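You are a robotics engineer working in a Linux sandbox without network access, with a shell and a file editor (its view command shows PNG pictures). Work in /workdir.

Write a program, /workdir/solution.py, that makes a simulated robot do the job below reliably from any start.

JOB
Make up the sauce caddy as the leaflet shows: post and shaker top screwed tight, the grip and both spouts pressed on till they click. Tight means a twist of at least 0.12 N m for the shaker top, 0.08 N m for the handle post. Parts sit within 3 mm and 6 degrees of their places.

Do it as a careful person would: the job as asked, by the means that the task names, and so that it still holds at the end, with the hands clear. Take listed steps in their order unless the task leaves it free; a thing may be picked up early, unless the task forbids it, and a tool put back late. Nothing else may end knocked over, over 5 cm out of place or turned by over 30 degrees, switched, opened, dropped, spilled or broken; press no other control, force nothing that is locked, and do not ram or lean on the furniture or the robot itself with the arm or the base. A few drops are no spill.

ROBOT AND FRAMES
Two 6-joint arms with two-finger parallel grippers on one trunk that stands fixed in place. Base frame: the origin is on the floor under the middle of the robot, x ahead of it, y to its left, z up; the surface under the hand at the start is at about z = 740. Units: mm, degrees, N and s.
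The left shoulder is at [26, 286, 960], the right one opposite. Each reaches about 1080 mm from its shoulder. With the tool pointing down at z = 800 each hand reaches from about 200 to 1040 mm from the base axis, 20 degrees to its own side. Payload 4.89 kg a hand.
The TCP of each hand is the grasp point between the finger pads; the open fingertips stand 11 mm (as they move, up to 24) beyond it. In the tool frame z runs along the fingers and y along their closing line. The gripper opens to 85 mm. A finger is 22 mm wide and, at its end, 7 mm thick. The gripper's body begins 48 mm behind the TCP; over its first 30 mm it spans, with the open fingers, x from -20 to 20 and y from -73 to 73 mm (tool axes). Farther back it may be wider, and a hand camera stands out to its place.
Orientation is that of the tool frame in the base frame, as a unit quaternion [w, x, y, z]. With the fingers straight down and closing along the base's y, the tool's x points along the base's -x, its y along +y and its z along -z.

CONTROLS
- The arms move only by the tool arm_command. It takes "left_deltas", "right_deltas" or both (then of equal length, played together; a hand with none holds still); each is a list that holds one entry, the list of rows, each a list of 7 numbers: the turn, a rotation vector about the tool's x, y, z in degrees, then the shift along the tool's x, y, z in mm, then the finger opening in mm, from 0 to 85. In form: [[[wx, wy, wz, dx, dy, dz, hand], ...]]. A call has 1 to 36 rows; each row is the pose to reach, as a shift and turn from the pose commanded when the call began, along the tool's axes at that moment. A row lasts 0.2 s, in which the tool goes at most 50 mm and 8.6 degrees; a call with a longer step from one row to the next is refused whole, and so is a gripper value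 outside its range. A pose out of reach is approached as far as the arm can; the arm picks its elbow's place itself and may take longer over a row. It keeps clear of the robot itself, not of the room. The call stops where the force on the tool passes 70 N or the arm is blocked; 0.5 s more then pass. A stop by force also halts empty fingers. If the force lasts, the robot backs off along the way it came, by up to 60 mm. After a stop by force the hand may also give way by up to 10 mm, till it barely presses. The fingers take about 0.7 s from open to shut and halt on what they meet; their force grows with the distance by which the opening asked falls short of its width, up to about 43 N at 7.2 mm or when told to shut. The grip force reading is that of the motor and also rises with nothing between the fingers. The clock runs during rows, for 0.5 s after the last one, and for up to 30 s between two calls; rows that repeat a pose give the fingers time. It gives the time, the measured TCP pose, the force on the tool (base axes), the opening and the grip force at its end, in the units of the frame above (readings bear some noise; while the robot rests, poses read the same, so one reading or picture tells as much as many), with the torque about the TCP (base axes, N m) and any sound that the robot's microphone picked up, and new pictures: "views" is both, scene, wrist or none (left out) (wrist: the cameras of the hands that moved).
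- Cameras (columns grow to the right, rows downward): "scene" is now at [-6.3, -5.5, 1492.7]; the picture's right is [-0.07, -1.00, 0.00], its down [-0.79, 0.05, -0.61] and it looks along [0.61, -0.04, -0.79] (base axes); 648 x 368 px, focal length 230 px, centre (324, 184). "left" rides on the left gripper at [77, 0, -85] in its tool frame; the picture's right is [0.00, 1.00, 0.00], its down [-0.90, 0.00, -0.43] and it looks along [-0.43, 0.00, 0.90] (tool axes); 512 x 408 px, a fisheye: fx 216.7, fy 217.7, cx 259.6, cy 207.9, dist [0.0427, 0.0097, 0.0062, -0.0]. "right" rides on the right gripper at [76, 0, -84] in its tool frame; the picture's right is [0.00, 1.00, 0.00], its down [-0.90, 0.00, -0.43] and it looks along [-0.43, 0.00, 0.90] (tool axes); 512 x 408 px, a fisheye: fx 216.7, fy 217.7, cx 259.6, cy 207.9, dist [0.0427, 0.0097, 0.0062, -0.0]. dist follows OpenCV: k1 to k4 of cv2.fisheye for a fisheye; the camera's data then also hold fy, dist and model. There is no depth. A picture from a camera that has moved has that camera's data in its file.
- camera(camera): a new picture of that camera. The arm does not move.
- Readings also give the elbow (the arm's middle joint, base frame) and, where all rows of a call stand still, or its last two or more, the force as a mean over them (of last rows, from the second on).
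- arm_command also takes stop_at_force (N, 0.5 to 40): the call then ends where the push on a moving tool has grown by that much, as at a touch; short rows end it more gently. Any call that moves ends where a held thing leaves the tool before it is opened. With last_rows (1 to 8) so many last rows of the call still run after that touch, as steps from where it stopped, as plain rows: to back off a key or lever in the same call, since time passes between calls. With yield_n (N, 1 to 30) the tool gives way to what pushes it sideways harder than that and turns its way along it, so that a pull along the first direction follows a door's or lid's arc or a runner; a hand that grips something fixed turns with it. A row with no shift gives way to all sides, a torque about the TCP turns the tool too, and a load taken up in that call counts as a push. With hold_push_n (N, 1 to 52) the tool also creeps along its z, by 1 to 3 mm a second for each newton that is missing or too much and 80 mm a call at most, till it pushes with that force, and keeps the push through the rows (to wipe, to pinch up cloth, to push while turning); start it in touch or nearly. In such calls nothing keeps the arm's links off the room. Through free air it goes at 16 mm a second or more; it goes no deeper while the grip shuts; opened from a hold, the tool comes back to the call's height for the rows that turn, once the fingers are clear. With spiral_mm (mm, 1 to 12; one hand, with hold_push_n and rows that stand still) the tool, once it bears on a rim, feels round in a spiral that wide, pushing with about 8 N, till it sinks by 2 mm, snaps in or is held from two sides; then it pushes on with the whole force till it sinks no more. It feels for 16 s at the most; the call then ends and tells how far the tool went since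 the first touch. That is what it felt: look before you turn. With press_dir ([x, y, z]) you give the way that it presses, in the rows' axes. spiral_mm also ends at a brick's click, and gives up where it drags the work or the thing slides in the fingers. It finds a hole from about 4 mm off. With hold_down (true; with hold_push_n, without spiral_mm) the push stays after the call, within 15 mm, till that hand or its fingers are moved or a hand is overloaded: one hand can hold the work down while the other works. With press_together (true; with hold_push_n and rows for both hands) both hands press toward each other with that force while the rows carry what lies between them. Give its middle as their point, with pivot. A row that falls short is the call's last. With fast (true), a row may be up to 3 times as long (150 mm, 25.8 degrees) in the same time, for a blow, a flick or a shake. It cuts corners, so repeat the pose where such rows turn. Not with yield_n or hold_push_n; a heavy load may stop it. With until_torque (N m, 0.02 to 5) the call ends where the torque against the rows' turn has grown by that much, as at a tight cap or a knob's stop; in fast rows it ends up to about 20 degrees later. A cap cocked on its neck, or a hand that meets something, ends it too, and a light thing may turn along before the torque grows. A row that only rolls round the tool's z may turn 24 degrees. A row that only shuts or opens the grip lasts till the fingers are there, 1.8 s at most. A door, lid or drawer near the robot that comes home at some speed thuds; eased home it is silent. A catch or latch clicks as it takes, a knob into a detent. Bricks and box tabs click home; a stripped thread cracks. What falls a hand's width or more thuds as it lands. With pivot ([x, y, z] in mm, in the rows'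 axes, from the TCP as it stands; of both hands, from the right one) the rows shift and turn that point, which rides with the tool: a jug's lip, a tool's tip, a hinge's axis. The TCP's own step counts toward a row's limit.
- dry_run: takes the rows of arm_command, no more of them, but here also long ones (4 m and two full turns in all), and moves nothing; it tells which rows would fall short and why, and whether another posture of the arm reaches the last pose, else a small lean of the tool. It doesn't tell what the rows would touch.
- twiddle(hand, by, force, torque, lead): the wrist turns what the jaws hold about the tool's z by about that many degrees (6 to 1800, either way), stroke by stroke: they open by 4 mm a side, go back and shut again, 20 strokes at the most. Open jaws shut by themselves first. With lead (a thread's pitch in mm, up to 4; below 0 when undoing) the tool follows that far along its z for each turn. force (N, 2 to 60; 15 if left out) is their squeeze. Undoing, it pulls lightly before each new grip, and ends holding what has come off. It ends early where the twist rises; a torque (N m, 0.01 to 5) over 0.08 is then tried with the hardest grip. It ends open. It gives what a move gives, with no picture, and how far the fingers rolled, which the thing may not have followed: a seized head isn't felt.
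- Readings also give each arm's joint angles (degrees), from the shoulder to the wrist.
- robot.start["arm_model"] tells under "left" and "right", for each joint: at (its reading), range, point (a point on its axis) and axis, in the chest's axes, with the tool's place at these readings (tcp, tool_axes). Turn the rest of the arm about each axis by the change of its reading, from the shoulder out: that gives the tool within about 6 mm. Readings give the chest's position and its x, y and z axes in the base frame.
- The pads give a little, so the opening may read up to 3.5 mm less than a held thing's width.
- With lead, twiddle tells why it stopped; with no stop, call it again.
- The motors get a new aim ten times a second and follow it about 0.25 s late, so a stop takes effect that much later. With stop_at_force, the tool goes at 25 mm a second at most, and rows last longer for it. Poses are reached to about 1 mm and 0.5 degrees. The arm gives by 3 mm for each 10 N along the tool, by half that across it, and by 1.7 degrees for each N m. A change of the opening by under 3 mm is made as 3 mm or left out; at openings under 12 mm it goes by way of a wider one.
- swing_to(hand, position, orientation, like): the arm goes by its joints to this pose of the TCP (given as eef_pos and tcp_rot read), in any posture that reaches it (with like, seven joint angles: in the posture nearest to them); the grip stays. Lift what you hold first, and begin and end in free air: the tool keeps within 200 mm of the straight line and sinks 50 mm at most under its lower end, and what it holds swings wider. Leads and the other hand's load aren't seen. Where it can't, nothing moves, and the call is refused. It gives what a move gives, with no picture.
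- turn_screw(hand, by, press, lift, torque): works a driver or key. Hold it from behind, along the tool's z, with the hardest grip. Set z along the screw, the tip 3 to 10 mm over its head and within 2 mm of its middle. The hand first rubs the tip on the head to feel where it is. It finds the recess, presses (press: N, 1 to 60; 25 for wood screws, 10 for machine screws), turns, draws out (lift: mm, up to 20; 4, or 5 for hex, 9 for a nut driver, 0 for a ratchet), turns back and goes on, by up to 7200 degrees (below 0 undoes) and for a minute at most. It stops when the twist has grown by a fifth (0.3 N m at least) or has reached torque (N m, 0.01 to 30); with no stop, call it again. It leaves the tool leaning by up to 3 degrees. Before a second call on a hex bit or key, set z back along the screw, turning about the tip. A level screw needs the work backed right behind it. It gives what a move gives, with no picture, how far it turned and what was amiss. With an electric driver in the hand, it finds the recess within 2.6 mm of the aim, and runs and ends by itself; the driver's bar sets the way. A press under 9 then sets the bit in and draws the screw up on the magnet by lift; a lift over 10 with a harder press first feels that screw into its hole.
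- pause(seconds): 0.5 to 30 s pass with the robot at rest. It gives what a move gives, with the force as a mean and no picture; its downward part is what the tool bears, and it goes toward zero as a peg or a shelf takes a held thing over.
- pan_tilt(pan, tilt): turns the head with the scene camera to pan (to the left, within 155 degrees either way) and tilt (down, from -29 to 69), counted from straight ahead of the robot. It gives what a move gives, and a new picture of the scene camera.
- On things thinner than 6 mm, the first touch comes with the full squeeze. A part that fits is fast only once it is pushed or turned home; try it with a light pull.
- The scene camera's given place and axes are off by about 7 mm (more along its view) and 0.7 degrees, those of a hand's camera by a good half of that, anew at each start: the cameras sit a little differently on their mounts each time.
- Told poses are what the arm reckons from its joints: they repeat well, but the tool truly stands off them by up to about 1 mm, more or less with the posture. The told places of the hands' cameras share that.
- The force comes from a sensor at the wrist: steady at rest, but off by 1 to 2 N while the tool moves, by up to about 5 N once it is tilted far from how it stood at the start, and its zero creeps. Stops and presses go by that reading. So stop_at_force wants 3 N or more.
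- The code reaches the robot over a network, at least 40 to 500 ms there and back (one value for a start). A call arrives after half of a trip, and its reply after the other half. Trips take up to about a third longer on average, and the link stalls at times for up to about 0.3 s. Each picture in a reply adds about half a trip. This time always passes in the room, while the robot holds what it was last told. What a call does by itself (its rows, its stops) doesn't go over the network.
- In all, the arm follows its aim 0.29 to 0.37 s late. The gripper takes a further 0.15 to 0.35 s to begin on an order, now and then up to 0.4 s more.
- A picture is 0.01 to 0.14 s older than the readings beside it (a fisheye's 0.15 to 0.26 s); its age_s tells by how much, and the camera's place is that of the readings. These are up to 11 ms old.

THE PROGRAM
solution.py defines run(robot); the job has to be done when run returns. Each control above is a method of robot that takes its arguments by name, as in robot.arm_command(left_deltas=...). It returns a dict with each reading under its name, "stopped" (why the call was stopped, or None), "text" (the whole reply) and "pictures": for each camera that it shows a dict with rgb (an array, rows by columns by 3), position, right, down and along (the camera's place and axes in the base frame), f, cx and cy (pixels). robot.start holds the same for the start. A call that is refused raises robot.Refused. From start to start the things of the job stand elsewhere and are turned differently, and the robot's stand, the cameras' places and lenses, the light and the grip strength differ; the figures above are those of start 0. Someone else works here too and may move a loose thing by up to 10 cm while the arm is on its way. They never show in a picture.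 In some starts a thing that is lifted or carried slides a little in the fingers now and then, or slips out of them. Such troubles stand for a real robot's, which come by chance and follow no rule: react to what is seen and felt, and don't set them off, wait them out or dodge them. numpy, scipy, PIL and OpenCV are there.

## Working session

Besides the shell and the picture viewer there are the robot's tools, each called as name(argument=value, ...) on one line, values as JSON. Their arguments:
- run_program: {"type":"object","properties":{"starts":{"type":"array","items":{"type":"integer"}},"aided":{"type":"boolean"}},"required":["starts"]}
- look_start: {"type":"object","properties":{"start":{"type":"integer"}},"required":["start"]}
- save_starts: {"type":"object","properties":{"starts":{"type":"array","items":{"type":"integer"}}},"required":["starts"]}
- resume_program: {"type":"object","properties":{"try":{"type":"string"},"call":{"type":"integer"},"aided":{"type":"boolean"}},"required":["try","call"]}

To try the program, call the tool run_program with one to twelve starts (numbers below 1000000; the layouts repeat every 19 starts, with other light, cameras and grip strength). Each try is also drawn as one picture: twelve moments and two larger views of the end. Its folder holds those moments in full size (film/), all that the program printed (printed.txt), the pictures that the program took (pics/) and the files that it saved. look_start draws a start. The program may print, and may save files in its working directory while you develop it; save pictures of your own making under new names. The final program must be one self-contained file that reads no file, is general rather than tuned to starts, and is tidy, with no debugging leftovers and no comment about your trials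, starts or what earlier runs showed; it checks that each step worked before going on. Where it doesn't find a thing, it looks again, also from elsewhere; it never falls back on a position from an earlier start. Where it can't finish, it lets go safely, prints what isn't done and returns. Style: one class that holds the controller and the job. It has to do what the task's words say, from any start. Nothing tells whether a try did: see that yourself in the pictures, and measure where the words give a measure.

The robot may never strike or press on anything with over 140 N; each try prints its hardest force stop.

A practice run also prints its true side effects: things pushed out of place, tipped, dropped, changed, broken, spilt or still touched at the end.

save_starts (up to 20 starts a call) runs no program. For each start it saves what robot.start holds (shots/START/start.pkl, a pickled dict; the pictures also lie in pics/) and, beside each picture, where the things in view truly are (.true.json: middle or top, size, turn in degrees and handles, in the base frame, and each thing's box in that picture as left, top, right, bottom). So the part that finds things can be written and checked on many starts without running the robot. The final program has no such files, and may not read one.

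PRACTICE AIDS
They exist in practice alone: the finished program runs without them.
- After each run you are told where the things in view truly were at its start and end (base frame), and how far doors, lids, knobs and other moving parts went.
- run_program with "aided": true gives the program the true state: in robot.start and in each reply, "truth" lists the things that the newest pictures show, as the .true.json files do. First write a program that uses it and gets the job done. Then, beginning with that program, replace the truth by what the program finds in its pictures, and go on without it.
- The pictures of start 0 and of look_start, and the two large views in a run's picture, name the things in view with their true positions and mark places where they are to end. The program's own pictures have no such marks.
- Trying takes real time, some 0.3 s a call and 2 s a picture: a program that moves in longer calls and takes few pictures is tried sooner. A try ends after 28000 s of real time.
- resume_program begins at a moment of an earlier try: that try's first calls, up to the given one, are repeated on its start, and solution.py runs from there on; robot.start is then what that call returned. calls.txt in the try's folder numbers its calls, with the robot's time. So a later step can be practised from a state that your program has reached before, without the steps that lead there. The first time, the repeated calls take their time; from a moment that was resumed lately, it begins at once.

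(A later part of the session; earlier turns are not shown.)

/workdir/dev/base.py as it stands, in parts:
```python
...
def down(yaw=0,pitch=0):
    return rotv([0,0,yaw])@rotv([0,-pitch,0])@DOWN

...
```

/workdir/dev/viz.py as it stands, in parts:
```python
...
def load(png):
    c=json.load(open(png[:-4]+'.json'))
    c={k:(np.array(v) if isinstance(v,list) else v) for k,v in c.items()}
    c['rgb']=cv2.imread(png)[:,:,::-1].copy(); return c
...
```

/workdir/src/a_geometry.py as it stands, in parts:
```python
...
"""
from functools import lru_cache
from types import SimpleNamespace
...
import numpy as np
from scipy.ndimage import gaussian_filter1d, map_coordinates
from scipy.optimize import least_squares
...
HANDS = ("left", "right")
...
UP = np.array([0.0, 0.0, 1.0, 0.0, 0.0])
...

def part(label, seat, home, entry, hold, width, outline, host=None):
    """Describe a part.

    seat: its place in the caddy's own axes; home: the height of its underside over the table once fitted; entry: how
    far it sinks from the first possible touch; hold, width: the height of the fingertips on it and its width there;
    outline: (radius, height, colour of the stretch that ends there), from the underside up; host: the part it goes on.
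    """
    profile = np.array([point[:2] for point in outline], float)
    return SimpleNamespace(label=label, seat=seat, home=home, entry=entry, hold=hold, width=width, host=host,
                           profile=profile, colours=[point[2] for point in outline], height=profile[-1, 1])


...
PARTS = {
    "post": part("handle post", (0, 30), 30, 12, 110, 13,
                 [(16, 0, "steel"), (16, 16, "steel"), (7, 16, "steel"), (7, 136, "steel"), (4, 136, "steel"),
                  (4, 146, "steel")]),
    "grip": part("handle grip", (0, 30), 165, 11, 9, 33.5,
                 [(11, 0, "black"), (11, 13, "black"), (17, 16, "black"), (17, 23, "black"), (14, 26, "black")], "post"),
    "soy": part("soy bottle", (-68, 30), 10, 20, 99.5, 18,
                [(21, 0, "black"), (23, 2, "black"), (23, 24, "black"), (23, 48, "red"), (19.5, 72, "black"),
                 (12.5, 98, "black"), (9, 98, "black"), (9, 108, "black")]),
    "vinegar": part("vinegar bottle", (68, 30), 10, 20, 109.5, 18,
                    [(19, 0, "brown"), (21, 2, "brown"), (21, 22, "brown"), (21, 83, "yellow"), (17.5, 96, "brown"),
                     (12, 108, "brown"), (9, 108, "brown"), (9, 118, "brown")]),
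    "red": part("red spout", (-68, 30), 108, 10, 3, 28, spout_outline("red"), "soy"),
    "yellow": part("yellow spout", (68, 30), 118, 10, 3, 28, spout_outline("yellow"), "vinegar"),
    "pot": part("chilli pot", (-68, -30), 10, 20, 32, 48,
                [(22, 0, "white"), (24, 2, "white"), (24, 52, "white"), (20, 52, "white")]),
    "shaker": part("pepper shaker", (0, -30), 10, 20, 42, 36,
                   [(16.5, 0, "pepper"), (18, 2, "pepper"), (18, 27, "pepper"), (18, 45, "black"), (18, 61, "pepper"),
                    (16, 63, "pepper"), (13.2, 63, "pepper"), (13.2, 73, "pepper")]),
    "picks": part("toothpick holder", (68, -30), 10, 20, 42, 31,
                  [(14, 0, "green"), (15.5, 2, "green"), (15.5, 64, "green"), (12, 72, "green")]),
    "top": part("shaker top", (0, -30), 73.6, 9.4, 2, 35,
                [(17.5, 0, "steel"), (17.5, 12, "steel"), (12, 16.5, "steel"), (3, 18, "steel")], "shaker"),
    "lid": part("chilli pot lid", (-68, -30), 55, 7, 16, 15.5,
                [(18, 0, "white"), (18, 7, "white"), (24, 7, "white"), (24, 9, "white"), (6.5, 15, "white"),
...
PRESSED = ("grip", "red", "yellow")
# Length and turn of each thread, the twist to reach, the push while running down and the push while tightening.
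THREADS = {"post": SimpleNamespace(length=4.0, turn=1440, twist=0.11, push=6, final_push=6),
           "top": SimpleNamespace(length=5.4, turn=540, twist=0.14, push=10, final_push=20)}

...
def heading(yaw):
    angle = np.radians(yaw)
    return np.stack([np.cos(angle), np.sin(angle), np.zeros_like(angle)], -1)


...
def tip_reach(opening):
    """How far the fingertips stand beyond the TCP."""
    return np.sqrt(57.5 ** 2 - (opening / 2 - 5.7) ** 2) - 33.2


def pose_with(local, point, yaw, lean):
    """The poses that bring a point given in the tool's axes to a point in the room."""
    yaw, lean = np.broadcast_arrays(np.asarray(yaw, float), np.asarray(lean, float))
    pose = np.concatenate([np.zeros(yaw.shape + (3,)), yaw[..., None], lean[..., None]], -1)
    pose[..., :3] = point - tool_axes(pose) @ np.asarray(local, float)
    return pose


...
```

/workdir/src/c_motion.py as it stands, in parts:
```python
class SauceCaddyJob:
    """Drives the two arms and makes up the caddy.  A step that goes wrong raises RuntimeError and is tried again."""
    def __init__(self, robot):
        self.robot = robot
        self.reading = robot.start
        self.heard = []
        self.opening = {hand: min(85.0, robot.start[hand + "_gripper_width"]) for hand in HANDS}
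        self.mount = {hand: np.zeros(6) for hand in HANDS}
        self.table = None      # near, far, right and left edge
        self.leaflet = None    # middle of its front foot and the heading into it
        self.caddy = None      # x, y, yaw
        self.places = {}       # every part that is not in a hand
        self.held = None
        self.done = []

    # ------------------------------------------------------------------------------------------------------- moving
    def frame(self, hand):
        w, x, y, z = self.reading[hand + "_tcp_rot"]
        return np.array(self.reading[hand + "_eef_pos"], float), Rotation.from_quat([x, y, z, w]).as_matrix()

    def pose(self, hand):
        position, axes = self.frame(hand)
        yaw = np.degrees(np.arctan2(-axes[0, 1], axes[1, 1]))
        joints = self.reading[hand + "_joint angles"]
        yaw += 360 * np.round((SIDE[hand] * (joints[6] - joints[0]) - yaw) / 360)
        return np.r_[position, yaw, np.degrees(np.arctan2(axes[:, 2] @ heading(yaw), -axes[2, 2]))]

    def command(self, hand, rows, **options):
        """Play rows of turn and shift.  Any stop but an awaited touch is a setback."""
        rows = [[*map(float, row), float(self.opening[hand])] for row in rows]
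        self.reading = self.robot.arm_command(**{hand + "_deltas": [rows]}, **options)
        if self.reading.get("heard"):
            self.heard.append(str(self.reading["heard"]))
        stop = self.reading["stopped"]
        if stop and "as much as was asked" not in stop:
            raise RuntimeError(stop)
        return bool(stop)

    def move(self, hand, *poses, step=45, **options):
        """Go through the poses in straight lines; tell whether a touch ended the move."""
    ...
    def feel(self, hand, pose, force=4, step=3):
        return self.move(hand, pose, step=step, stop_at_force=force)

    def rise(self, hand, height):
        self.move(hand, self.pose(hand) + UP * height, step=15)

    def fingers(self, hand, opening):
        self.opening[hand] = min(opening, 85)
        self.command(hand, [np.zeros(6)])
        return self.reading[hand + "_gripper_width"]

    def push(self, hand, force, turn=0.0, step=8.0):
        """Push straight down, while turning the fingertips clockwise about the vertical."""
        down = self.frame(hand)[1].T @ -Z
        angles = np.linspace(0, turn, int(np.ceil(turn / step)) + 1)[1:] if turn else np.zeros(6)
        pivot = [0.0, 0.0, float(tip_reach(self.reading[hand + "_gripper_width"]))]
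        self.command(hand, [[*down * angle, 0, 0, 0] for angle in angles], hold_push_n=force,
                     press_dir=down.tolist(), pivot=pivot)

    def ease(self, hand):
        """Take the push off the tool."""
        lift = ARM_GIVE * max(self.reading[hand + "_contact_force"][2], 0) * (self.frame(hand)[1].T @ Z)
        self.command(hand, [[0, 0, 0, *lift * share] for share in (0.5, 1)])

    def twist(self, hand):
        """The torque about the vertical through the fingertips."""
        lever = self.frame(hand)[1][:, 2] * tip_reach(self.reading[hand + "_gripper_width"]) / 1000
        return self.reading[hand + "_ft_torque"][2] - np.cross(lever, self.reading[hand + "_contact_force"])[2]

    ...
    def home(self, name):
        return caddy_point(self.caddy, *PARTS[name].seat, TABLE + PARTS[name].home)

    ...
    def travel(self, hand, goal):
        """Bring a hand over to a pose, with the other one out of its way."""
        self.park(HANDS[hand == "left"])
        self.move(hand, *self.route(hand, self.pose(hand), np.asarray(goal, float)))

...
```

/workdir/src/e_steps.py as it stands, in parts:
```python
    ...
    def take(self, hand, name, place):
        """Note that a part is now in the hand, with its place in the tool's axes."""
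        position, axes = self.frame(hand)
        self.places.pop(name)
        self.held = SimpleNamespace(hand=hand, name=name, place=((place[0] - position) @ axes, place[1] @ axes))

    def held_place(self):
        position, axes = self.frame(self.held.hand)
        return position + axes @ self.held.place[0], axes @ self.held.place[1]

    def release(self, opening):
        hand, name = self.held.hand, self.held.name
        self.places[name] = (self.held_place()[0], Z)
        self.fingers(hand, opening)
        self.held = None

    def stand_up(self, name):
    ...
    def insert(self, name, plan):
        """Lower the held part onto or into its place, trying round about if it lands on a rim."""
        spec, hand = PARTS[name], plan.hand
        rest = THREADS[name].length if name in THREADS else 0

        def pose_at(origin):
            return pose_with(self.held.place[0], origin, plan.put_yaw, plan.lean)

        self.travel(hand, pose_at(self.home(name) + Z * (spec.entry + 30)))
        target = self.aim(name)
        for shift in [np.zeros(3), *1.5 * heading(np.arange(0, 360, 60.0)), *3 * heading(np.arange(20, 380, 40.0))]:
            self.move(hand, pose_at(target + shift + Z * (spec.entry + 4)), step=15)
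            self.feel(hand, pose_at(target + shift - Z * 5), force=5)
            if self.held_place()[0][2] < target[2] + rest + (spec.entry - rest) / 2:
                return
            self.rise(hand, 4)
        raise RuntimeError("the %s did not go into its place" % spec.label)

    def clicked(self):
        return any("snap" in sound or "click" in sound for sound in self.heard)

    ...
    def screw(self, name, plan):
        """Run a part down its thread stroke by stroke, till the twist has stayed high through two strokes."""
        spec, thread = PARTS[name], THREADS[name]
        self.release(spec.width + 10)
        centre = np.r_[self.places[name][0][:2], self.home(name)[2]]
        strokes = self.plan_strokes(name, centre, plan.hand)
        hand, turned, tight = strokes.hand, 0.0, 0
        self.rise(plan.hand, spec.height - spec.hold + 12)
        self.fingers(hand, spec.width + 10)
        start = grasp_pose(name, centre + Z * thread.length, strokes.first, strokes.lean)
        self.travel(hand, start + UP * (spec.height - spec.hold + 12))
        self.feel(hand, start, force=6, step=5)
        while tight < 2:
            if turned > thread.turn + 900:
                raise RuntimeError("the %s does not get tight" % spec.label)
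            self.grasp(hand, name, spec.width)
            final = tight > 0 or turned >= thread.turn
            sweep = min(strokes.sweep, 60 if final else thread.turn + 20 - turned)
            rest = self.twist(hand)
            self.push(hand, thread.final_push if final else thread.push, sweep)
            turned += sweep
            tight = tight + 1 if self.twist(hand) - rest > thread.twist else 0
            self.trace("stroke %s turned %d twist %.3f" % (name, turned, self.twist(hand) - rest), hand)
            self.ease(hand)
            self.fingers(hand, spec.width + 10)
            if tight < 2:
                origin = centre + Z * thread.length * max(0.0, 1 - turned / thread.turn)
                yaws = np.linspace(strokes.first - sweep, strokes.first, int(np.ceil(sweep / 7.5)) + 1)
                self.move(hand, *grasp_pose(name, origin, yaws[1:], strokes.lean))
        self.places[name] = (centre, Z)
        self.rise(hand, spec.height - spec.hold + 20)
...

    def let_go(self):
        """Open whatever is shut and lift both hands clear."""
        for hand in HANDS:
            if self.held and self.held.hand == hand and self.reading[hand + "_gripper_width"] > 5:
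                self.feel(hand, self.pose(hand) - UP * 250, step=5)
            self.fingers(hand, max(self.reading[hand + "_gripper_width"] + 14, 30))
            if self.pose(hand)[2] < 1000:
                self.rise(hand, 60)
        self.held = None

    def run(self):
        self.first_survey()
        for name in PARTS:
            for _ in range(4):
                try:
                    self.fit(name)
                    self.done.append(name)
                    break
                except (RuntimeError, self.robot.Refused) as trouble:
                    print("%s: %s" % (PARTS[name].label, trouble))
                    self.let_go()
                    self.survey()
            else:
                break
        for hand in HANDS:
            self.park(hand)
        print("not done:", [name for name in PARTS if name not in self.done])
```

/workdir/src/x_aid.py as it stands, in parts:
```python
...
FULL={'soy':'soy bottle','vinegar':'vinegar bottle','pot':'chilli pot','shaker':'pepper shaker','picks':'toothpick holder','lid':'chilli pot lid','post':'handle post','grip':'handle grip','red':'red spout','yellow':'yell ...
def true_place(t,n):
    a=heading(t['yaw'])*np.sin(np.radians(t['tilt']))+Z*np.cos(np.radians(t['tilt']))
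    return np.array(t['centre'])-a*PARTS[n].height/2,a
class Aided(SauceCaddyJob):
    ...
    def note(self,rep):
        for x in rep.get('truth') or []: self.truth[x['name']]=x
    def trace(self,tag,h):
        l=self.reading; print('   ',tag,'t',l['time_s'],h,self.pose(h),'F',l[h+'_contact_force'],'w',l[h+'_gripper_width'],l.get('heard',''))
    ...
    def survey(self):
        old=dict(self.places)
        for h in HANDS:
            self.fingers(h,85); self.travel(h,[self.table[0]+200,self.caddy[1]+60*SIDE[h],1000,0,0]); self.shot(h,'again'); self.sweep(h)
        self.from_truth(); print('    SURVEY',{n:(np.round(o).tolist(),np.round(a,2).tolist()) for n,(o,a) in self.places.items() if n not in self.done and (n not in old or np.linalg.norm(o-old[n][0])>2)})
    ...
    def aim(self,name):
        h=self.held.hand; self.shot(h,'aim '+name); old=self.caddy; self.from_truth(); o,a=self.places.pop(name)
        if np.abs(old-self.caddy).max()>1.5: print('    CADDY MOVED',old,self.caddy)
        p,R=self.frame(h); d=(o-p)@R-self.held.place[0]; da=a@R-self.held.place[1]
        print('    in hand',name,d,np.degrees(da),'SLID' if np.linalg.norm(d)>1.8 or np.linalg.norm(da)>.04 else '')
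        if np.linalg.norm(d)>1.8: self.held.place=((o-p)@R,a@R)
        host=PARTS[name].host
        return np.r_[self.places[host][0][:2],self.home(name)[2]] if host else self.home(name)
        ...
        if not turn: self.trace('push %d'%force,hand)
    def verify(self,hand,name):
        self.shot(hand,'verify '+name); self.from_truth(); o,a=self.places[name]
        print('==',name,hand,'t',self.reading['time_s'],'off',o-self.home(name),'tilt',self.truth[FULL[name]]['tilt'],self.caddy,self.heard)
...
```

```bash
cd /workdir && grep -n camera runs/023_start4/calls.txt | sed -n 12,24p; python3 - <<'E'
import pickle
log=pickle.load(open('/workdir/runs/023_start4/log.pkl','rb'))
for e in log[12:20]: print(e['tag'],e['hand'],e['reading']['time_s'],e['held'])
E
cat > dev/e_peck.py <<'E'
def run(robot):
    j=Aided(robot); h='left' if robot.start['left_gripper_width']<40 else 'right'
    name=NAME; spec=PARTS[name]; j.opening[h]=0
    j.note(robot.camera(camera=h)); j.note(robot.camera(camera='scene'))
    o,a=true_place(j.truth[FULL[name]],name); j.places[name]=(o,a); j.take(h,name,(o,a)); yaw,lean=j.pose(h)[3:]
    t=j.truth['wooden caddy']; j.caddy=np.array([*t['centre'][:2],t['yaw']])
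    tgt=np.r_[true_place(j.truth[FULL[spec.host]],spec.host)[0][:2],j.home(name)[2]]
    at=lambda p:pose_with(j.held.place[0],p,yaw,lean)
    z=lambda: np.round(j.held_place()[0]-tgt,1).tolist()
    for mode in MODES:
      for off in OFFS:
        j.move(h,at(tgt+np.r_[off,spec.entry+4]),step=15)
        SauceCaddyJob.feel(j,h,at(tgt+np.r_[off,-5]),force=5); s=[mode,off,z()]
        if j.held_place()[0][2]>tgt[2]+6.5:
            if mode=='push': SauceCaddyJob.push(j,h,12)
            if mode=='twist': SauceCaddyJob.push(j,h,10,32)
            if mode=='feel': SauceCaddyJob.feel(j,h,at(tgt+np.r_[off,-5]),force=12)
            s+=[z(),j.reading[h+'_contact_force']]; j.ease(h)
        j.rise(h,14); j.move(h,at(tgt+np.r_[off,spec.entry+8]),step=15)
        j.note(robot.camera(camera=h)); o,a=true_place(j.truth[FULL[name]],name)
        print(*s,'slid',np.round(o-j.held_place()[0],1),j.truth[FULL[name]]['tilt'],j.truth[FULL[spec.host]]['centre'][:2],j.heard)
E
cat src/a_geometry.py src/c_motion.py src/e_steps.py src/x_aid.py > solution.py; cat >> solution.py <<'E'
NAME='grip'; MODES=['feel','push','twist']; OFFS=[(0.8,-.5),(1.4,-.5),(2.0,-.5),(0.2,.5),(0.2,1.1),(-1.2,-.5),(-1.8,-.5)]
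E
cat dev/e_peck.py >> solution.py
```

```text
25:25 38.4 s camera
27:27 40.4 s camera
30:30 47.4 s camera
37:37 60.1 s camera
44:44 74.8 s camera
53:53 90.2 s camera
114:114 236.0 s camera
118:118 243.8 s camera
127:127 259.9 s camera
183:183 325.4 s camera
185:185 327.8 s camera
187:187 329.8 s camera
191:191 337.4 s camera
confirm post right 47.3 None
aim post right 60.0 ('post', (array([41.0342587 , -0.18680196, 53.98682559]), array([-0.76295956, -0.00286207, -0.64643988])))
confirm post left 74.7 None
aim post left 90.2 ('post', (array([  0.15488721,  -0.46466164, 133.79914763]), array([-0.00141442,  0.00424326, -0.99999   ])))
verify post left 235.9 None
confirm grip right 243.8 None
aim grip right 259.8 ('grip', (array([ 3.35479390e-02, -2.65970817e-02,  3.28001366e+01]), array([-0.00350481,  0.00277864, -0.99999   ])))
again left 325.3 None
```

resume_program(try="runs/023_start4", call=127, aided=true)

```text
start 4: the program ran to its end; ended at 363 s after 107 calls; force stops 0; side effects: sc grip is still touched; picture: runs/024_start4/film.png
truly, at the start (base frame, mm): wooden caddy middle [603.0, 58.0, 761.0], turned -87.0 degrees; soy bottle middle [487.0, -166.0, 794.0], turned -164.0 degrees; vinegar bottle middle [809.0, -318.0, 799.0], turned 45.0 degrees; chilli pot middle [565.0, 341.0, 766.0], turned 111.0 degrees; pepper shaker middle [454.0, 152.0, 776.0], turned -84.0 degrees; toothpick holder middle [553.0, 208.0, 776.0], turned 162.0 degrees; chilli pot lid middle [487.0, -263.0, 754.0], turned 162.0 degrees; handle post middle [589.0, -149.0, 751.0], turned 113.0 degrees; handle grip middle [589.0, -284.0, 753.0], turned -112.0 degrees; red spout middle [645.0, -284.0, 756.0], turned 177.0 degrees; yellow spout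 middle [634.0, 287.0, 756.0], turned -120.0 degrees; shaker top middle [453.0, 249.0, 749.0], turned -159.0 degrees; clay lid middle [645.0, -413.0, 754.0], turned -90.0 degrees; tea strainer middle [645.0, -500.0, 765.0], turned -90.0 degrees; caddy leaflet middle [803.0, 13.0, 883.0], turned -85.0 degrees; light switch rocker middle [885.0, 200.0, 1243.0], turned to 7.0 degrees (shut -7.0, open 7.0)
truly, at the end (base frame, mm): wooden caddy middle [604.0, 58.0, 761.0], turned -90.0 degrees; soy bottle middle [487.0, -166.0, 794.0], turned -164.0 degrees; vinegar bottle middle [809.0, -318.0, 799.0], turned 45.0 degrees; chilli pot middle [565.0, 341.0, 766.0], turned 111.0 degrees; pepper shaker middle [454.0, 152.0, 776.0], turned -84.0 degrees; toothpick holder middle [553.0, 208.0, 776.0], turned 162.0 degrees; chilli pot lid middle [487.0, -263.0, 754.0], turned 162.0 degrees; handle post middle [634.0, 58.0, 843.0], turned 81.0 degrees; handle grip middle [635.0, 58.0, 959.0], turned -163.0 degrees; red spout middle [645.0, -284.0, 756.0], turned 177.0 degrees; yellow spout middle [634.0, 287.0, 756.0], turned -120.0 degrees; shaker top middle [453.0, 249.0, 749.0], turned -159.0 degrees; caddy leaflet middle [803.0, 13.0, 883.0], turned -85.0 degrees; light switch rocker middle [885.0, 200.0, 1243.0], turned to 7.0 degrees (shut -7.0, open 7.0)
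truly, parts that move: light switch rocker turns from -7 (shut) to 7 (open) degrees: 7 at the start, 7 to 7 on the way, 7 at the end; door lever turns from 0 (shut) to 40 (open) degrees: -0 at the start, -0 to -0 on the way, -0 at the end
feel (0.8, -0.5) [1.3, -0.7, -6.3] slid [-1.2  0.8 21.8] 0 [634.0, 58.0] []
feel (1.4, -0.5) [1.2, -1.1, -5.0] slid [-2.4 -0.5 22.5] 0 [634.0, 58.0] []
feel (2.0, -0.5) [1.7, -0.1, -6.0] slid [-0.9  0.2 22.8] 0 [634.0, 58.0] []
feel (0.2, 0.5) [0.5, 0.4, -5.4] slid [ 0.3  0.2 18.3] 0 [634.0, 58.0] []
feel (0.2, 1.1) [0.2, 1.1, -5.4] slid [ 1.  -1.5 18.8] 0 [634.0, 58.0] []
feel (-1.2, -0.5) [-0.7, -0.4, -5.9] slid [ 2.9  0.9 19. ] 0 [634.0, 58.0] []
feel (-1.8, -0.5) [-1.6, -0.6, -5.4] slid [ 3.8  1.  20.4] 0 [634.0, 58.0] []
push (0.8, -0.5) [1.0, -0.3, -5.3] slid [ 0.7  1.2 20.6] 0 [634.0, 58.0] []
push (1.4, -0.5) [1.7, -0.3, -5.5] slid [ 0.3  1.  20.8] 0 [634.0, 58.0] []
push (2.0, -0.5) [2.3, -0.4, -4.8] slid [-0.1  0.9 21.4] 0 [634.0, 58.0] []
push (0.2, 0.5) [0.7, 0.3, -2.8] slid [ 1.9  0.  20.3] 0 [634.0, 58.0] []
push (0.2, 1.1) [0.3, 1.5, -6.6] slid [ 1.1 -1.1 20.4] 0 [634.0, 58.0] []
push (-1.2, -0.5) [-0.4, -0.2, -5.9] slid [ 2.2  1.  19.4] 0 [634.0, 58.0] []
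push (-1.8, -0.5) [-2.0, -0.3, -6.0] slid [ 1.5  0.5 20.9] 0 [634.0, 58.0] []
twist (0.8, -0.5) [1.1, -0.0, -3.6] slid [-0.3  0.4 21.2] 0 [634.0, 58.0] []
twist (1.4, -0.5) [1.4, -0.5, -6.0] slid [-1.   0.  25.3] 0 [634.0, 58.0] []
twist (2.0, -0.5) [2.6, -0.7, -4.0] slid [-1.3  0.5 23. ] 0 [634.0, 58.0] []
twist (0.2, 0.5) [1.0, 0.6, -3.6] slid [ 0.4 -0.7 23.5] 0 [634.0, 58.0] []
twist (0.2, 1.1) [1.1, 0.6, -4.4] slid [-0.1 -0.7 20.6] 0 [634.0, 58.0] []
twist (-1.2, -0.5) [-1.3, -0.3, -5.8] slid [ 3.4 -0.3 22.4] 0 [634.0, 58.0] []
twist (-1.8, -0.5) [-1.6, -0.5, -3.9] slid [ 2.9  0.6 18.8] 0 [634.0, 58.0] []
```

```bash
cd /workdir && sed -i "s/h='left' if robot.start\['left_gripper_width'\]<40 else 'right'/h=min(HANDS,key=lambda h:robot.start[h+'_eef_pos'][2])/" dev/e_peck.py && cat src/a_geometry.py src/c_motion.py src/e_steps.py src/x_aid.py > solution.py; cat >> solution.py <<'E'
NAME='grip'; MODES=['feel','push','twist']; OFFS=[(0.8,-.5),(1.4,-.5),(2.0,-.5),(0.2,.5),(0.2,1.1),(-1.2,-.5),(-1.8,-.5)]
E
cat dev/e_peck.py >> solution.py; tail -22 solution.py | head -4
```

```text
NAME='grip'; MODES=['feel','push','twist']; OFFS=[(0.8,-.5),(1.4,-.5),(2.0,-.5),(0.2,.5),(0.2,1.1),(-1.2,-.5),(-1.8,-.5)]
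def run(robot):
    j=Aided(robot); h=min(HANDS,key=lambda h:robot.start[h+'_eef_pos'][2])
    name=NAME; spec=PARTS[name]; j.opening[h]=0
```

resume_program(try="runs/023_start4", call=127, aided=true)

```text
start 4: the program ran to its end; ended at 398 s after 139 calls; force stops 0; side effects: sc grip is still touched; picture: runs/025_start4/film.png
truly, at the start (base frame, mm): wooden caddy middle [603.0, 58.0, 761.0], turned -87.0 degrees; soy bottle middle [487.0, -166.0, 794.0], turned -164.0 degrees; vinegar bottle middle [809.0, -318.0, 799.0], turned 45.0 degrees; chilli pot middle [565.0, 341.0, 766.0], turned 111.0 degrees; pepper shaker middle [454.0, 152.0, 776.0], turned -84.0 degrees; toothpick holder middle [553.0, 208.0, 776.0], turned 162.0 degrees; chilli pot lid middle [487.0, -263.0, 754.0], turned 162.0 degrees; handle post middle [589.0, -149.0, 751.0], turned 113.0 degrees; handle grip middle [589.0, -284.0, 753.0], turned -112.0 degrees; red spout middle [645.0, -284.0, 756.0], turned 177.0 degrees; yellow spout middle [634.0, 287.0, 756.0], turned -120.0 degrees; shaker top middle [453.0, 249.0, 749.0], turned -159.0 degrees; clay lid middle [645.0, -413.0, 754.0], turned -90.0 degrees; tea strainer middle [645.0, -500.0, 765.0], turned -90.0 degrees; caddy leaflet middle [803.0, 13.0, 883.0], turned -85.0 degrees; light switch rocker middle [885.0, 200.0, 1243.0], turned to 7.0 degrees (shut -7.0, open 7.0)
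truly, at the end (base frame, mm): wooden caddy middle [605.0, 58.0, 761.0], turned -89.0 degrees; soy bottle middle [487.0, -166.0, 794.0], turned -164.0 degrees; vinegar bottle middle [809.0, -318.0, 799.0], turned 45.0 degrees; chilli pot middle [565.0, 341.0, 766.0], turned 111.0 degrees; pepper shaker middle [454.0, 152.0, 776.0], turned -84.0 degrees; toothpick holder middle [553.0, 208.0, 776.0], turned 162.0 degrees; chilli pot lid middle [487.0, -263.0, 754.0], turned 162.0 degrees; handle post middle [635.0, 58.0, 843.0], turned 82.0 degrees; handle grip middle [631.0, 58.0, 937.0], turned -163.0 degrees; red spout middle [645.0, -284.0, 756.0], turned 177.0 degrees; yellow spout middle [634.0, 287.0, 756.0], turned -120.0 degrees; shaker top middle [453.0, 249.0, 749.0], turned -159.0 degrees; caddy leaflet middle [803.0, 13.0, 883.0], turned -85.0 degrees; light switch rocker middle [885.0, 200.0, 1243.0], turned to 7.0 degrees (shut -7.0, open 7.0)
truly, parts that move: light switch rocker turns from -7 (shut) to 7 (open) degrees: 7 at the start, 7 to 7 on the way, 7 at the end
feel (0.8, -0.5) [0.8, -0.4, 1.5] slid [-0.8  0.4 -0.7] 0 [634.0, 58.0] []
feel (1.4, -0.5) [0.8, -0.4, 1.7] slid [-0.9  0.6 -0.7] 0 [634.0, 58.0] []
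feel (2.0, -0.5) [1.5, -0.3, 10.8] [1.4, -0.5, 10.4] [-2.3, -0.4, 0.4] slid [-0.6  0.1  0. ] 1 [634.0, 58.0] []
feel (0.2, 0.5) [-0.1, 0.4, 10.9] [0.4, 0.1, 10.4] [-0.4, 0.1, -0.9] slid [0. 0. 0.] 0 [634.0, 58.0] []
feel (0.2, 1.1) [0.2, 0.3, 10.8] [0.3, 0.5, 10.9] [-0.2, -0.4, -0.2] slid [ 0.2  0.6 -0.6] 1 [634.0, 58.0] []
feel (-1.2, -0.5) [-0.2, -0.8, 10.6] [-0.3, -0.2, 10.4] [0.4, -0.7, 1.0] slid [ 0.   0.5 -0. ] 0 [634.0, 58.0] []
feel (-1.8, -0.5) [-2.2, -0.8, 11.5] [-2.0, -0.3, 11.5] [-0.6, -0.2, 0.7] slid [-0.   0.6 -0. ] 1 [634.0, 58.0] []
push (0.8, -0.5) [0.6, -0.0, 10.3] [0.6, -0.0, 10.3] [-2.2, -1.3, 11.3] slid [ 0.1  0.8 -0. ] 1 [634.0, 58.0] []
push (1.4, -0.5) [0.9, -0.5, 1.6] slid [-0.9  1.  -0.3] 1 [634.0, 58.0] []
push (2.0, -0.5) [1.3, -0.4, 10.5] [1.3, -0.3, 10.4] [-2.3, -1.4, 11.7] slid [-0.   0.8  0.2] 1 [634.0, 58.0] []
push (0.2, 0.5) [0.1, 0.0, 10.4] [0.4, -0.1, 1.4] [0.5, -3.9, 13.9] slid [ 0.2  0.5 -0.6] 1 [634.0, 58.0] []
push (0.2, 1.1) [-0.2, 1.3, 11.3] [-0.1, 1.4, 11.2] [-2.5, -1.6, 13.1] slid [ 0.1  0.5 -0.8] 0 [634.0, 58.0] []
push (-1.2, -0.5) [-1.3, -0.7, 11.3] [-1.2, -0.6, 11.3] [-3.3, -1.7, 13.3] slid [-0.6  0.8 -0.2] 0 [634.0, 58.0] []
push (-1.8, -0.5) [-1.5, -0.2, 11.1] [-1.4, -0.1, 11.0] [-2.6, -1.0, 13.3] slid [ 0.   1.  -0.2] 1 [634.0, 58.0] []
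twist (0.8, -0.5) [1.3, -0.3, 1.6] slid [ 0.2  0.3 -0.5] 0 [634.0, 58.0] []
twist (1.4, -0.5) [1.0, -0.4, 1.5] slid [-0.2  0.7  0.3] 0 [635.0, 58.0] []
twist (2.0, -0.5) [1.8, -0.0, 10.5] [1.9, -0.6, 9.7] [-2.1, -1.1, 9.1] slid [0.  0.9 0.3] 1 [635.0, 58.0] []
twist (0.2, 0.5) [0.6, 0.1, 10.4] [0.7, -0.1, 4.5] [2.5, -1.5, -0.1] slid [ 0.2  0.2 -0.3] 1 [635.0, 58.0] []
twist (0.2, 1.1) [-0.2, 0.9, 11.1] [1.2, 2.1, 11.0] [1.7, 2.6, 8.9] slid [0.2 1.  0.3] 1 [635.0, 58.0] []
twist (-1.2, -0.5) [-0.7, -0.1, 11.2] [-0.3, 1.1, 11.2] [0.7, 3.2, 8.8] slid [-0.5  0.2 -0.1] 1 [635.0, 58.0] []
twist (-1.8, -0.5) [-2.1, -0.2, 11.1] [-1.5, 1.0, 11.1] [0.8, 2.8, 8.9] slid [-0.7  0.3 -0.1] 1 [635.0, 58.0] []
```

```bash
cd /workdir && python3 - <<'E'
import re
s=open('src/a_geometry.py').read()
s=s.replace('def part(label, seat, home, entry, hold, width, outline, host=None):','def part(label, seat, home, entry, play, hold, width, outline, host=None):')
s=s.replace('''far it sinks from the first possible touch; hold, width: the height of the fingertips on it and its width there;
    outline: (radius, height, colour of the stretch that ends there), from the underside up; host: the part it goes on.''','''far it sinks from the first possible touch; play: how far off centre it still goes in; hold, width: the height of
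    the fingertips on it and its width there; outline: (radius, height, colour of the stretch that ends there), from
    the underside up; host: the part it goes on.''')
s=s.replace('''entry=entry, hold=hold, width=width, host=host,
                           profile=profile, colours=[point[2] for point in outline], height=profile[-1, 1])''','''entry=entry, play=play, hold=hold, width=width,
                           host=host, profile=profile, colours=[point[2] for point in outline], height=profile[-1, 1])''')
for a,b in (('30, 12, 110','30, 12, 0.8, 110'),('165, 11, 9,','165, 11.2, 0.4, 9,'),('10, 20, 99.5','10, 20, 1.5, 99.5'),('10, 20, 109.5','10, 20, 1.5, 109.5'),('108, 10, 3','108, 9.5, 0.6, 3'),('118, 10, 3','118, 9.5, 0.6, 3'),('10, 20, 32','10, 20, 1.5, 32'),('10, 20, 42, 36','10, 20, 1.5, 42, 36'),('10, 20, 42, 31','10, 20, 1.5, 42, 31'),('73.6, 9.4, 2','73.6, 9, 0.8, 2'),('55, 7, 16','55, 7, 1.5, 16')):
    assert a in s,a; s=s.replace(a,b)
s=s.replace('import gaussian_filter1d,','import gaussian_filter, gaussian_filter1d,')
s+='''

def next_probe(touches, play, sink):
    """Where a bore most likely is, given earlier touches as (x, y, height over the expected rim).

    Close to the bore a part settles a little into the chamfer, and within its play it sinks in altogether.
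    """
    ticks = np.arange(-7, 7.01, 0.15)
    x, y = np.meshgrid(ticks, ticks, indexing="ij")
    touches = np.array(touches)[:, :, None, None]
    miss = np.hypot(x - touches[:, 0], y - touches[:, 1])
    inside = 1 / (1 + np.exp(np.minimum((miss - play) / 0.1, 30)))
    doubt = np.minimum(0.003 * 1.35 ** np.arange(len(touches)), 0.5)[::-1, None, None]
    belief = 0
    for rim in np.arange(-2, 9, 0.25):
        height = touches[:, 2] - rim
        on_rim = np.exp(-0.5 * ((height + 0.75 * np.maximum(play + 1.2 - miss, 0)) / 0.3) ** 2)
        sunk = 0.4 * np.exp(-0.5 * ((height + sink) / 0.8) ** 2)
        belief += (np.exp(-0.5 * rim ** 2) + 0.02) * np.prod(inside * sunk + (1 - inside) * on_rim + doubt, 0)
    belief = gaussian_filter(belief / (1 + (x ** 2 + y ** 2) / 6) ** 3, max(play, 0.5) / 0.25)
    return np.array([x.flat[belief.argmax()], y.flat[belief.argmax()], 0])
'''
open('src/a_geometry.py','w').write(s)

s=open('src/c_motion.py').read()
s=s.replace('''        stop = self.reading["stopped"]
''','''        stop = self.reading["stopped"]
        if stop and "left the tool" in stop:
            lost, self.held = self.held, None
            stop = lost and "the %s slipped out of the fingers" % PARTS[lost.name].label
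''')
open('src/c_motion.py','w').write(s)

s=open('src/e_steps.py').read()
s=s.replace('''        self.held = SimpleNamespace(hand=hand, name=name, place=((place[0] - position) @ axes, place[1] @ axes))
''','''        self.held = SimpleNamespace(hand=hand, name=name, place=((place[0] - position) @ axes, place[1] @ axes),
                                    taken_at=self.pose(hand))
''')
s=s.replace('''        self.fingers(hand, opening)
        self.held = None
''','''        self.held = None
        self.fingers(hand, opening)
''')
a=s.index("        target = self.aim(name)\n"); b=s.index("    def clicked(self)")
s=s[:a]+'''        target, shift, touches = self.aim(name), np.zeros(3), []
        for _ in range(30):
            rim = max([0] + [touch[2] for touch in touches])
            self.move(hand, pose_at(target + shift + Z * (spec.entry + rim + 9)), step=15)
            self.feel(hand, pose_at(target + shift - Z * 5), force=5)
            touch = self.held_place()[0] - target - Z * spec.entry
            if touch[2] < -spec.entry - 3.5:
                break
            if touch[2] < rim - 0.6 * sink:
                return
            touches.append(touch)
            shift = next_probe(touches, spec.play, sink)
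            self.rise(hand, rim + 7 - touch[2])
        raise RuntimeError("the %s did not go into its place" % spec.label)

'''+s[b:]
s=s.replace("        rest = THREADS[name].length if name in THREADS else 0\n","        sink = spec.entry - (THREADS[name].length - 0.3 if name in THREADS else name in PRESSED)\n")
s=s.replace('''hand, turned, tight = strokes.hand, 0.0, 0''','''hand, turned, tight, running = strokes.hand, 0.0, 0, []''')
s=s.replace('''            turned += sweep
            tight = tight + 1 if self.twist(hand) - rest > thread.twist else 0
''','''            turned, twist = turned + sweep, self.twist(hand) - rest
            if turned < thread.turn - 30:
                running.append(twist)
            tight = tight + 1 if twist - np.median(running) > thread.twist else 0
''')
s=s.replace('''"stroke %s turned %d twist %.3f" % (name, turned, self.twist(hand) - rest)''','''"stroke %s turned %d twist %.3f" % (name, turned, twist)''')
a=s.index("    def let_go(self):"); b=s.index("    def run(self):")
s=s[:a]+'''    def let_go(self):
        """Put a held part back where it was taken, open the fingers and lift both hands clear."""
        if self.held:
            hand, pose = self.held.hand, self.held.taken_at
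            with suppress(RuntimeError, self.robot.Refused):
                self.rise(hand, 30)
                self.travel(hand, pose + UP * 25)
                self.feel(hand, pose - UP * 10)
        self.held = None
        for hand in HANDS:
            with suppress(RuntimeError, self.robot.Refused):
                self.fingers(hand, max(self.reading[hand + "_gripper_width"] + 14, 30))
                if self.pose(hand)[2] < 1000:
                    self.rise(hand, 60)

'''+s[b:]
open('src/e_steps.py','w').write(s)
s=open('src/a_geometry.py').read()
s=s.replace("from functools import","from contextlib import suppress\nfrom functools import")
s=s.replace("twist=0.11, push=6","twist=0.08, push=6").replace("twist=0.14, push=10","twist=0.10, push=10").replace("the twist to reach,","the twist to reach over that of running down,")
open('src/a_geometry.py','w').write(s)
s=open('src/x_aid.py').read()
s=s.replace("if np.linalg.norm(d)>1.8: self.held.place=((o-p)@R,a@R)\n","if np.linalg.norm(d)>2.5: print('SLID',name,d,np.degrees(da))\n")
s=s.replace("        old=dict(self.places)\n","        old=dict(self.places); self.note(self.robot.camera(camera='scene'))\n")
s=s.replace("    def let_go","    def let_go")
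s=s.replace("    def verify(self","    def let_go(self):\n        for h in HANDS: self.trace('trouble',h)\n        super().let_go()\n    def verify(self")
open('src/x_aid.py','w').write(s)
E
cat src/a_geometry.py src/c_motion.py src/e_steps.py src/x_aid.py > solution.py
cat > dev/t_probe.py <<'E'
import sys,time; sys.path.insert(0,'.')
from solution import *
rng=np.random.default_rng(0)
for play,true_play,sink,sig,slide in ((.4,.38,10,1.2,0),(.4,.38,10,2,0),(.6,.6,8.5,1.5,0),(.6,.6,8.5,1.5,5),(.8,.7,3.9,1.2,0),(.8,.7,3.9,1.2,4)):
    N=[]; t=time.time()
    for k in range(25):
        c=rng.normal(0,sig,2); rim0=rng.normal(0,.5)+slide; T=[]; sh=np.zeros(3)
        for n in range(1,31):
            rim=max([0]+[t[2] for t in T]); p=sh[:2]+rng.normal(0,.35,2); d=np.linalg.norm(p-c)
            z=rim0+(-sink if d<true_play else -.7*max(true_play+1.3-d,0))+rng.normal(0,.25)
            if z<rim-.6*sink: break
            T.append(np.r_[p+rng.normal(0,.1,2),z]); sh=next_probe(T,play,sink)
        N.append(n if d<true_play else -n)
    print(play,sig,slide,sorted(N),'%.2f'%((time.time()-t)/np.abs(N).sum()))
E
python3 dev/t_probe.py
```

```text
0.4 1.2 0 [-30, 1, 1, 3, 4, 5, 6, 6, 6, 8, 8, 8, 8, 9, 9, 11, 15, 15, 17, 17, 17, 17, 26, 27, 29] 0.02
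0.4 2 0 [-30, -30, -30, -30, -30, -30, -30, 2, 4, 5, 5, 6, 6, 8, 8, 9, 10, 10, 12, 13, 13, 17, 17, 18, 18] 0.02
0.6 1.5 0 [1, 2, 2, 2, 3, 3, 4, 4, 4, 4, 4, 4, 6, 6, 7, 7, 7, 8, 9, 9, 10, 11, 14, 24, 30] 0.01
0.6 1.5 5 [-30, 2, 3, 3, 3, 4, 4, 4, 4, 4, 4, 4, 4, 5, 5, 5, 5, 5, 6, 8, 8, 10, 14, 16, 23] 0.01
0.8 1.2 0 [1, 1, 1, 3, 3, 3, 3, 3, 3, 4, 5, 5, 5, 5, 5, 6, 7, 7, 7, 8, 9, 9, 9, 10, 13] 0.01
0.8 1.2 4 [2, 3, 3, 3, 3, 3, 4, 5, 5, 5, 5, 5, 6, 6, 6, 6, 6, 7, 7, 8, 8, 8, 9, 10, 16] 0.01
```

```bash
cd /workdir && python3 - <<'E'
s=open('dev/e_peck.py').read()
s=s.replace("""            s+=[z(),""","""            R=j.frame(h)[1]; down=(R.T@-Z).tolist()
            if mode.startswith('spiral'):
                j.reading=robot.arm_command(**{h+'_deltas':[[[0.]*7]*4]},hold_push_n=float(mode[6:]),spiral_mm=4,press_dir=down); s.append(str(j.reading['stopped'])[:200]); s.append([l[:150] for l in j.reading['text'].split('\\n') if 'touch' in l or 'spiral' in l])
            if mode.startswith('circ'):
                F,rad=map(float,mode[4:].split(',')); ang=np.arange(1,25)*40.; r=np.minimum(np.minimum(np.arange(1,25)/12,1),np.arange(24)[::-1]/3)*rad
                j.command(h,[[0,0,0,*(R.T@(heading(a)*q))] for a,q in zip(ang,r)],hold_push_n=F,press_dir=down)
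            s+=[z(),""")
open('dev/e_peck.py','w').write(s)
E
cat src/a_geometry.py src/c_motion.py src/e_steps.py src/x_aid.py > solution.py; cat >> solution.py <<'E'
NAME='grip'; MODES=['circ3,1.5','circ5,2','spiral8']; OFFS=[(2.0,-.5),(0.9,1.1),(-1.2,-.5),(1,-2.5),(3.5,1),(-1.8,1)]
E
cat dev/e_peck.py >> solution.py
```

```text
(no output)
```

resume_program(try="runs/023_start4", call=127, aided=true)

```text
start 4: the program ran to its end; ended at 501 s after 128 calls; force stops 0; side effects: sc grip is still touched; picture: runs/026_start4/film.png
truly, at the start (base frame, mm): wooden caddy middle [603.0, 58.0, 761.0], turned -87.0 degrees; soy bottle middle [487.0, -166.0, 794.0], turned -164.0 degrees; vinegar bottle middle [809.0, -318.0, 799.0], turned 45.0 degrees; chilli pot middle [565.0, 341.0, 766.0], turned 111.0 degrees; pepper shaker middle [454.0, 152.0, 776.0], turned -84.0 degrees; toothpick holder middle [553.0, 208.0, 776.0], turned 162.0 degrees; chilli pot lid middle [487.0, -263.0, 754.0], turned 162.0 degrees; handle post middle [589.0, -149.0, 751.0], turned 113.0 degrees; handle grip middle [589.0, -284.0, 753.0], turned -112.0 degrees; red spout middle [645.0, -284.0, 756.0], turned 177.0 degrees; yellow spout middle [634.0, 287.0, 756.0], turned -120.0 degrees; shaker top middle [453.0, 249.0, 749.0], turned -159.0 degrees; clay lid middle [645.0, -413.0, 754.0], turned -90.0 degrees; tea strainer middle [645.0, -500.0, 765.0], turned -90.0 degrees; caddy leaflet middle [803.0, 13.0, 883.0], turned -85.0 degrees; light switch rocker middle [885.0, 200.0, 1243.0], turned to 7.0 degrees (shut -7.0, open 7.0)
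truly, at the end (base frame, mm): wooden caddy middle [610.0, 58.0, 761.0], turned -88.0 degrees; soy bottle middle [487.0, -166.0, 794.0], turned -164.0 degrees; vinegar bottle middle [809.0, -318.0, 799.0], turned 45.0 degrees; chilli pot middle [565.0, 341.0, 766.0], turned 111.0 degrees; pepper shaker middle [454.0, 152.0, 776.0], turned -84.0 degrees; toothpick holder middle [553.0, 208.0, 776.0], turned 162.0 degrees; chilli pot lid middle [487.0, -263.0, 754.0], turned 162.0 degrees; handle post middle [640.0, 59.0, 843.0], turned 84.0 degrees; handle grip middle [632.0, 60.0, 940.0], turned -170.0 degrees; red spout middle [645.0, -284.0, 756.0], turned 177.0 degrees; yellow spout middle [634.0, 287.0, 756.0], turned -120.0 degrees; shaker top middle [453.0, 249.0, 749.0], turned -159.0 degrees; caddy leaflet middle [803.0, 13.0, 883.0], turned -85.0 degrees; light switch rocker middle [885.0, 200.0, 1243.0], turned to 7.0 degrees (shut -7.0, open 7.0)
truly, parts that move: light switch rocker turns from -7 (shut) to 7 (open) degrees: 7 at the start, 7 to 7 on the way, 7 at the end
 2.2, 1.3] slid [-0.5  0.5  1.2] 1 [636.0, 57.0] []
circ3,1.5 (3.5, 1) [3.3, 0.8, 10.5] [2.8, 1.6, 10.6] [0.2, 1.0, 2.9] slid [0.4 1.1 0.8] 1 [636.0, 57.0] []
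circ3,1.5 (-1.8, 1) [-2.1, 1.4, 10.6] [-2.5, 1.7, 10.6] [0.4, 1.3, 2.6] slid [-0.3  0.4  0.2] 0 [636.0, 57.0] []
circ5,2 (2.0, -0.5) [2.1, -0.8, 9.9] [3.7, -0.5, 0.9] [3.5, 0.2, 2.0] slid [0.2 0.2 1. ] 0 [638.0, 58.0] []
circ5,2 (0.9, 1.1) [1.4, 0.4, 10.6] [1.2, 1.3, 10.5] [-0.7, 1.2, 5.4] slid [-0.8  0.3  0.8] 0 [638.0, 58.0] []
circ5,2 (-1.2, -0.5) [-1.4, -0.6, 10.5] [-2.1, -0.3, 10.2] [-0.2, 1.3, 5.6] slid [-0.3  0.6  0.3] 0 [638.0, 58.0] []
circ5,2 (1, -2.5) [1.6, -2.2, 10.5] [1.1, -1.6, 10.2] [0.6, 1.6, 5.2] slid [-0.2  1.1  0.3] 0 [638.0, 58.0] []
circ5,2 (3.5, 1) [3.4, 1.5, 10.2] [4.8, 0.9, 2.7] [2.7, 0.2, 0.5] slid [-0.7  1.   1.1] 1 [639.0, 59.0] []
circ5,2 (-1.8, 1) [-1.9, 0.7, 10.4] [-2.0, 1.4, 10.2] [-0.1, 1.3, 5.0] slid [-0.8  0.8  0.8] 1 [639.0, 59.0] []
spiral8 (2.0, -0.5) [1.6, -0.1, 10.3] stopped in row 4 (right hand): it sank and bears again, or is held from two sides; the commanded pose is now the measured one ['the right tool went since the first touch: [3.1, 0.9, -9.6]'] [5.0, 0.7, 0.9] [-0.1, 0.4, 1.7] slid [-0.2  1.   1.3] 1 [639.0, 59.0] []
spiral8 (0.9, 1.1) [0.5, 1.1, 10.2] stopped in row 4 (right hand): it sank and bears again, or is held from two sides; the commanded pose is now the measured one ['the right tool went since the first touch: [4.6, -0.6, -9.9]'] [5.3, 0.9, 0.2] [-0.3, 0.3, 1.3] slid [0.1 0.9 1.8] 1 [639.0, 59.0] []
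spiral8 (-1.2, -0.5) [-0.7, -0.9, 9.8] None ['the right tool went since the first touch: [0.1, -0.5, -0.6]'] [-0.5, -0.9, 9.1] [0.5, 0.2, 8.1] slid [-0.   0.6  1.7] 1 [639.0, 59.0] []
spiral8 (1, -2.5) [0.5, -2.4, 9.4] stopped in row 4 (right hand): it sank and bears again, or is held from two sides; the commanded pose is now the measured one ['the right tool went since the first touch: [4.4, 2.3, -9.7]'] [5.4, 0.3, -0.4] [-0.3, -0.1, 1.8] slid [0.2 0.2 2. ] 2 [640.0, 59.0] []
spiral8 (3.5, 1) [3.4, 1.2, 8.4] stopped in row 4 (right hand): it sank and bears again, or is held from two sides; the commanded pose is now the measured one ['the right tool went since the first touch: [2.2, -0.7, -9.5]'] [5.3, 0.4, -0.8] [-0.1, -0.1, 0.8] slid [-0.4  1.3  2.9] 1 [640.0, 59.0] []
spiral8 (-1.8, 1) [-1.8, 1.5, 8.4] None ['the right tool went since the first touch: [-0.4, 0.3, -0.5]'] [-2.0, 2.0, 7.9] [-3.1, 3.3, 7.7] slid [-0.2  0.9  2.6] 2 [640.0, 59.0] []
```

```bash
cd /workdir && head -4 runs/026_start4/printed.txt | cut -c1-160; grep -c . runs/026_start4/calls.txt; tail -34 runs/026_start4/calls.txt | tr '\n' ';' | sed 's/arm_command//g'
```

```text
circ3,1.5 (2.0, -0.5) [2.1, -1.0, 10.4] [1.3, -0.7, 9.6] [-2.6, 1.5, 2.1] slid [0.1 0.9 0.1] 0 [634.0, 58.0] []
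circ3,1.5 (0.9, 1.1) [1.1, 0.9, 10.7] [1.5, 0.7, 10.3] [1.0, -1.9, 2.5] slid [-0.5  0.4  0.6] 1 [635.0, 58.0] []
circ3,1.5 (-1.2, -0.5) [-1.2, -0.8, 10.6] [-2.0, 0.2, 10.8] [0.5, 1.1, 2.5] slid [-0.2  0.7  0.4] 1 [635.0, 58.0] []
circ3,1.5 (1, -2.5) [1.0, -2.5, 10.7] [1.5, -1.5, 5.6] [1.1, 2.2, 1.3] slid [-0.5  0.5  1.2] 1 [636.0, 57.0] []
255
222 407.2 s ;223 422.8 s ;224 423.9 s ;225 424.8 s ;226 425.7 s ;227 425.7 s camera;228 426.7 s ;229 428.1 s ;230 445.4 s ;231 446.5 s ;232 447.4 s ;233 448.2 s ;234 448.3 s camera;235 449.2 s ;236 450.8 s ;237 462.6 s ;238 463.7 s ;239 464.6 s ;240 465.5 s ;241 465.6 s camera;242 466.5 s ;243 468.1 s ;244 475.6 s ;245 476.7 s ;246 477.6 s ;247 478.5 s ;248 478.6 s camera;249 479.5 s ;250 481.1 s ;251 498.4 s ;252 499.5 s ;253 500.4 s ;254 501.3 s ;255 501.3 s camera;
```

```bash
cd /workdir && python3 - <<'E'
s=open('src/c_motion.py').read()
s=s.replace('''        if stop and "as much as was asked" not in stop:
''','''        if stop and "as much as was asked" not in stop and not ("spiral_mm" in options and self.held):
''')
s=s.replace('''    def push(self, hand, force, turn=0.0, step=8.0):
        """Push straight down, while turning the fingertips clockwise about the vertical."""''','''    def push(self, hand, force, turn=0.0, **options):
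        """Push straight down, while turning the fingertips clockwise about the vertical."""''')
s=s.replace("np.ceil(turn / step)","np.ceil(turn / 8)")
s=s.replace('''                     press_dir=down.tolist(), pivot=pivot)''','''                     press_dir=down.tolist(), **options)''')
s=s.replace('''        pivot = [0.0, 0.0, float(tip_reach(self.reading[hand + "_gripper_width"]))]
''','''        if turn:
            options["pivot"] = [0.0, 0.0, float(tip_reach(self.reading[hand + "_gripper_width"]))]
''')
open('src/c_motion.py','w').write(s)
s=open('src/e_steps.py').read()
s=s.replace('''            touch = self.held_place()[0] - target - Z * spec.entry
''','''            if spec.host == "post" and len(touches) % 8 == 0 and self.held_place()[0][2] > target[2] + 6:
                self.push(hand, 8, spiral_mm=5)  # the post stands firm enough to be rubbed on; bottles would sway
                self.ease(hand)
            touch = self.held_place()[0] - target - Z * spec.entry
''')
open('src/e_steps.py','w').write(s)
E
cat src/a_geometry.py src/c_motion.py src/e_steps.py src/x_aid.py > solution.py; python3 -c "import solution"
```

```text
(no output)
```

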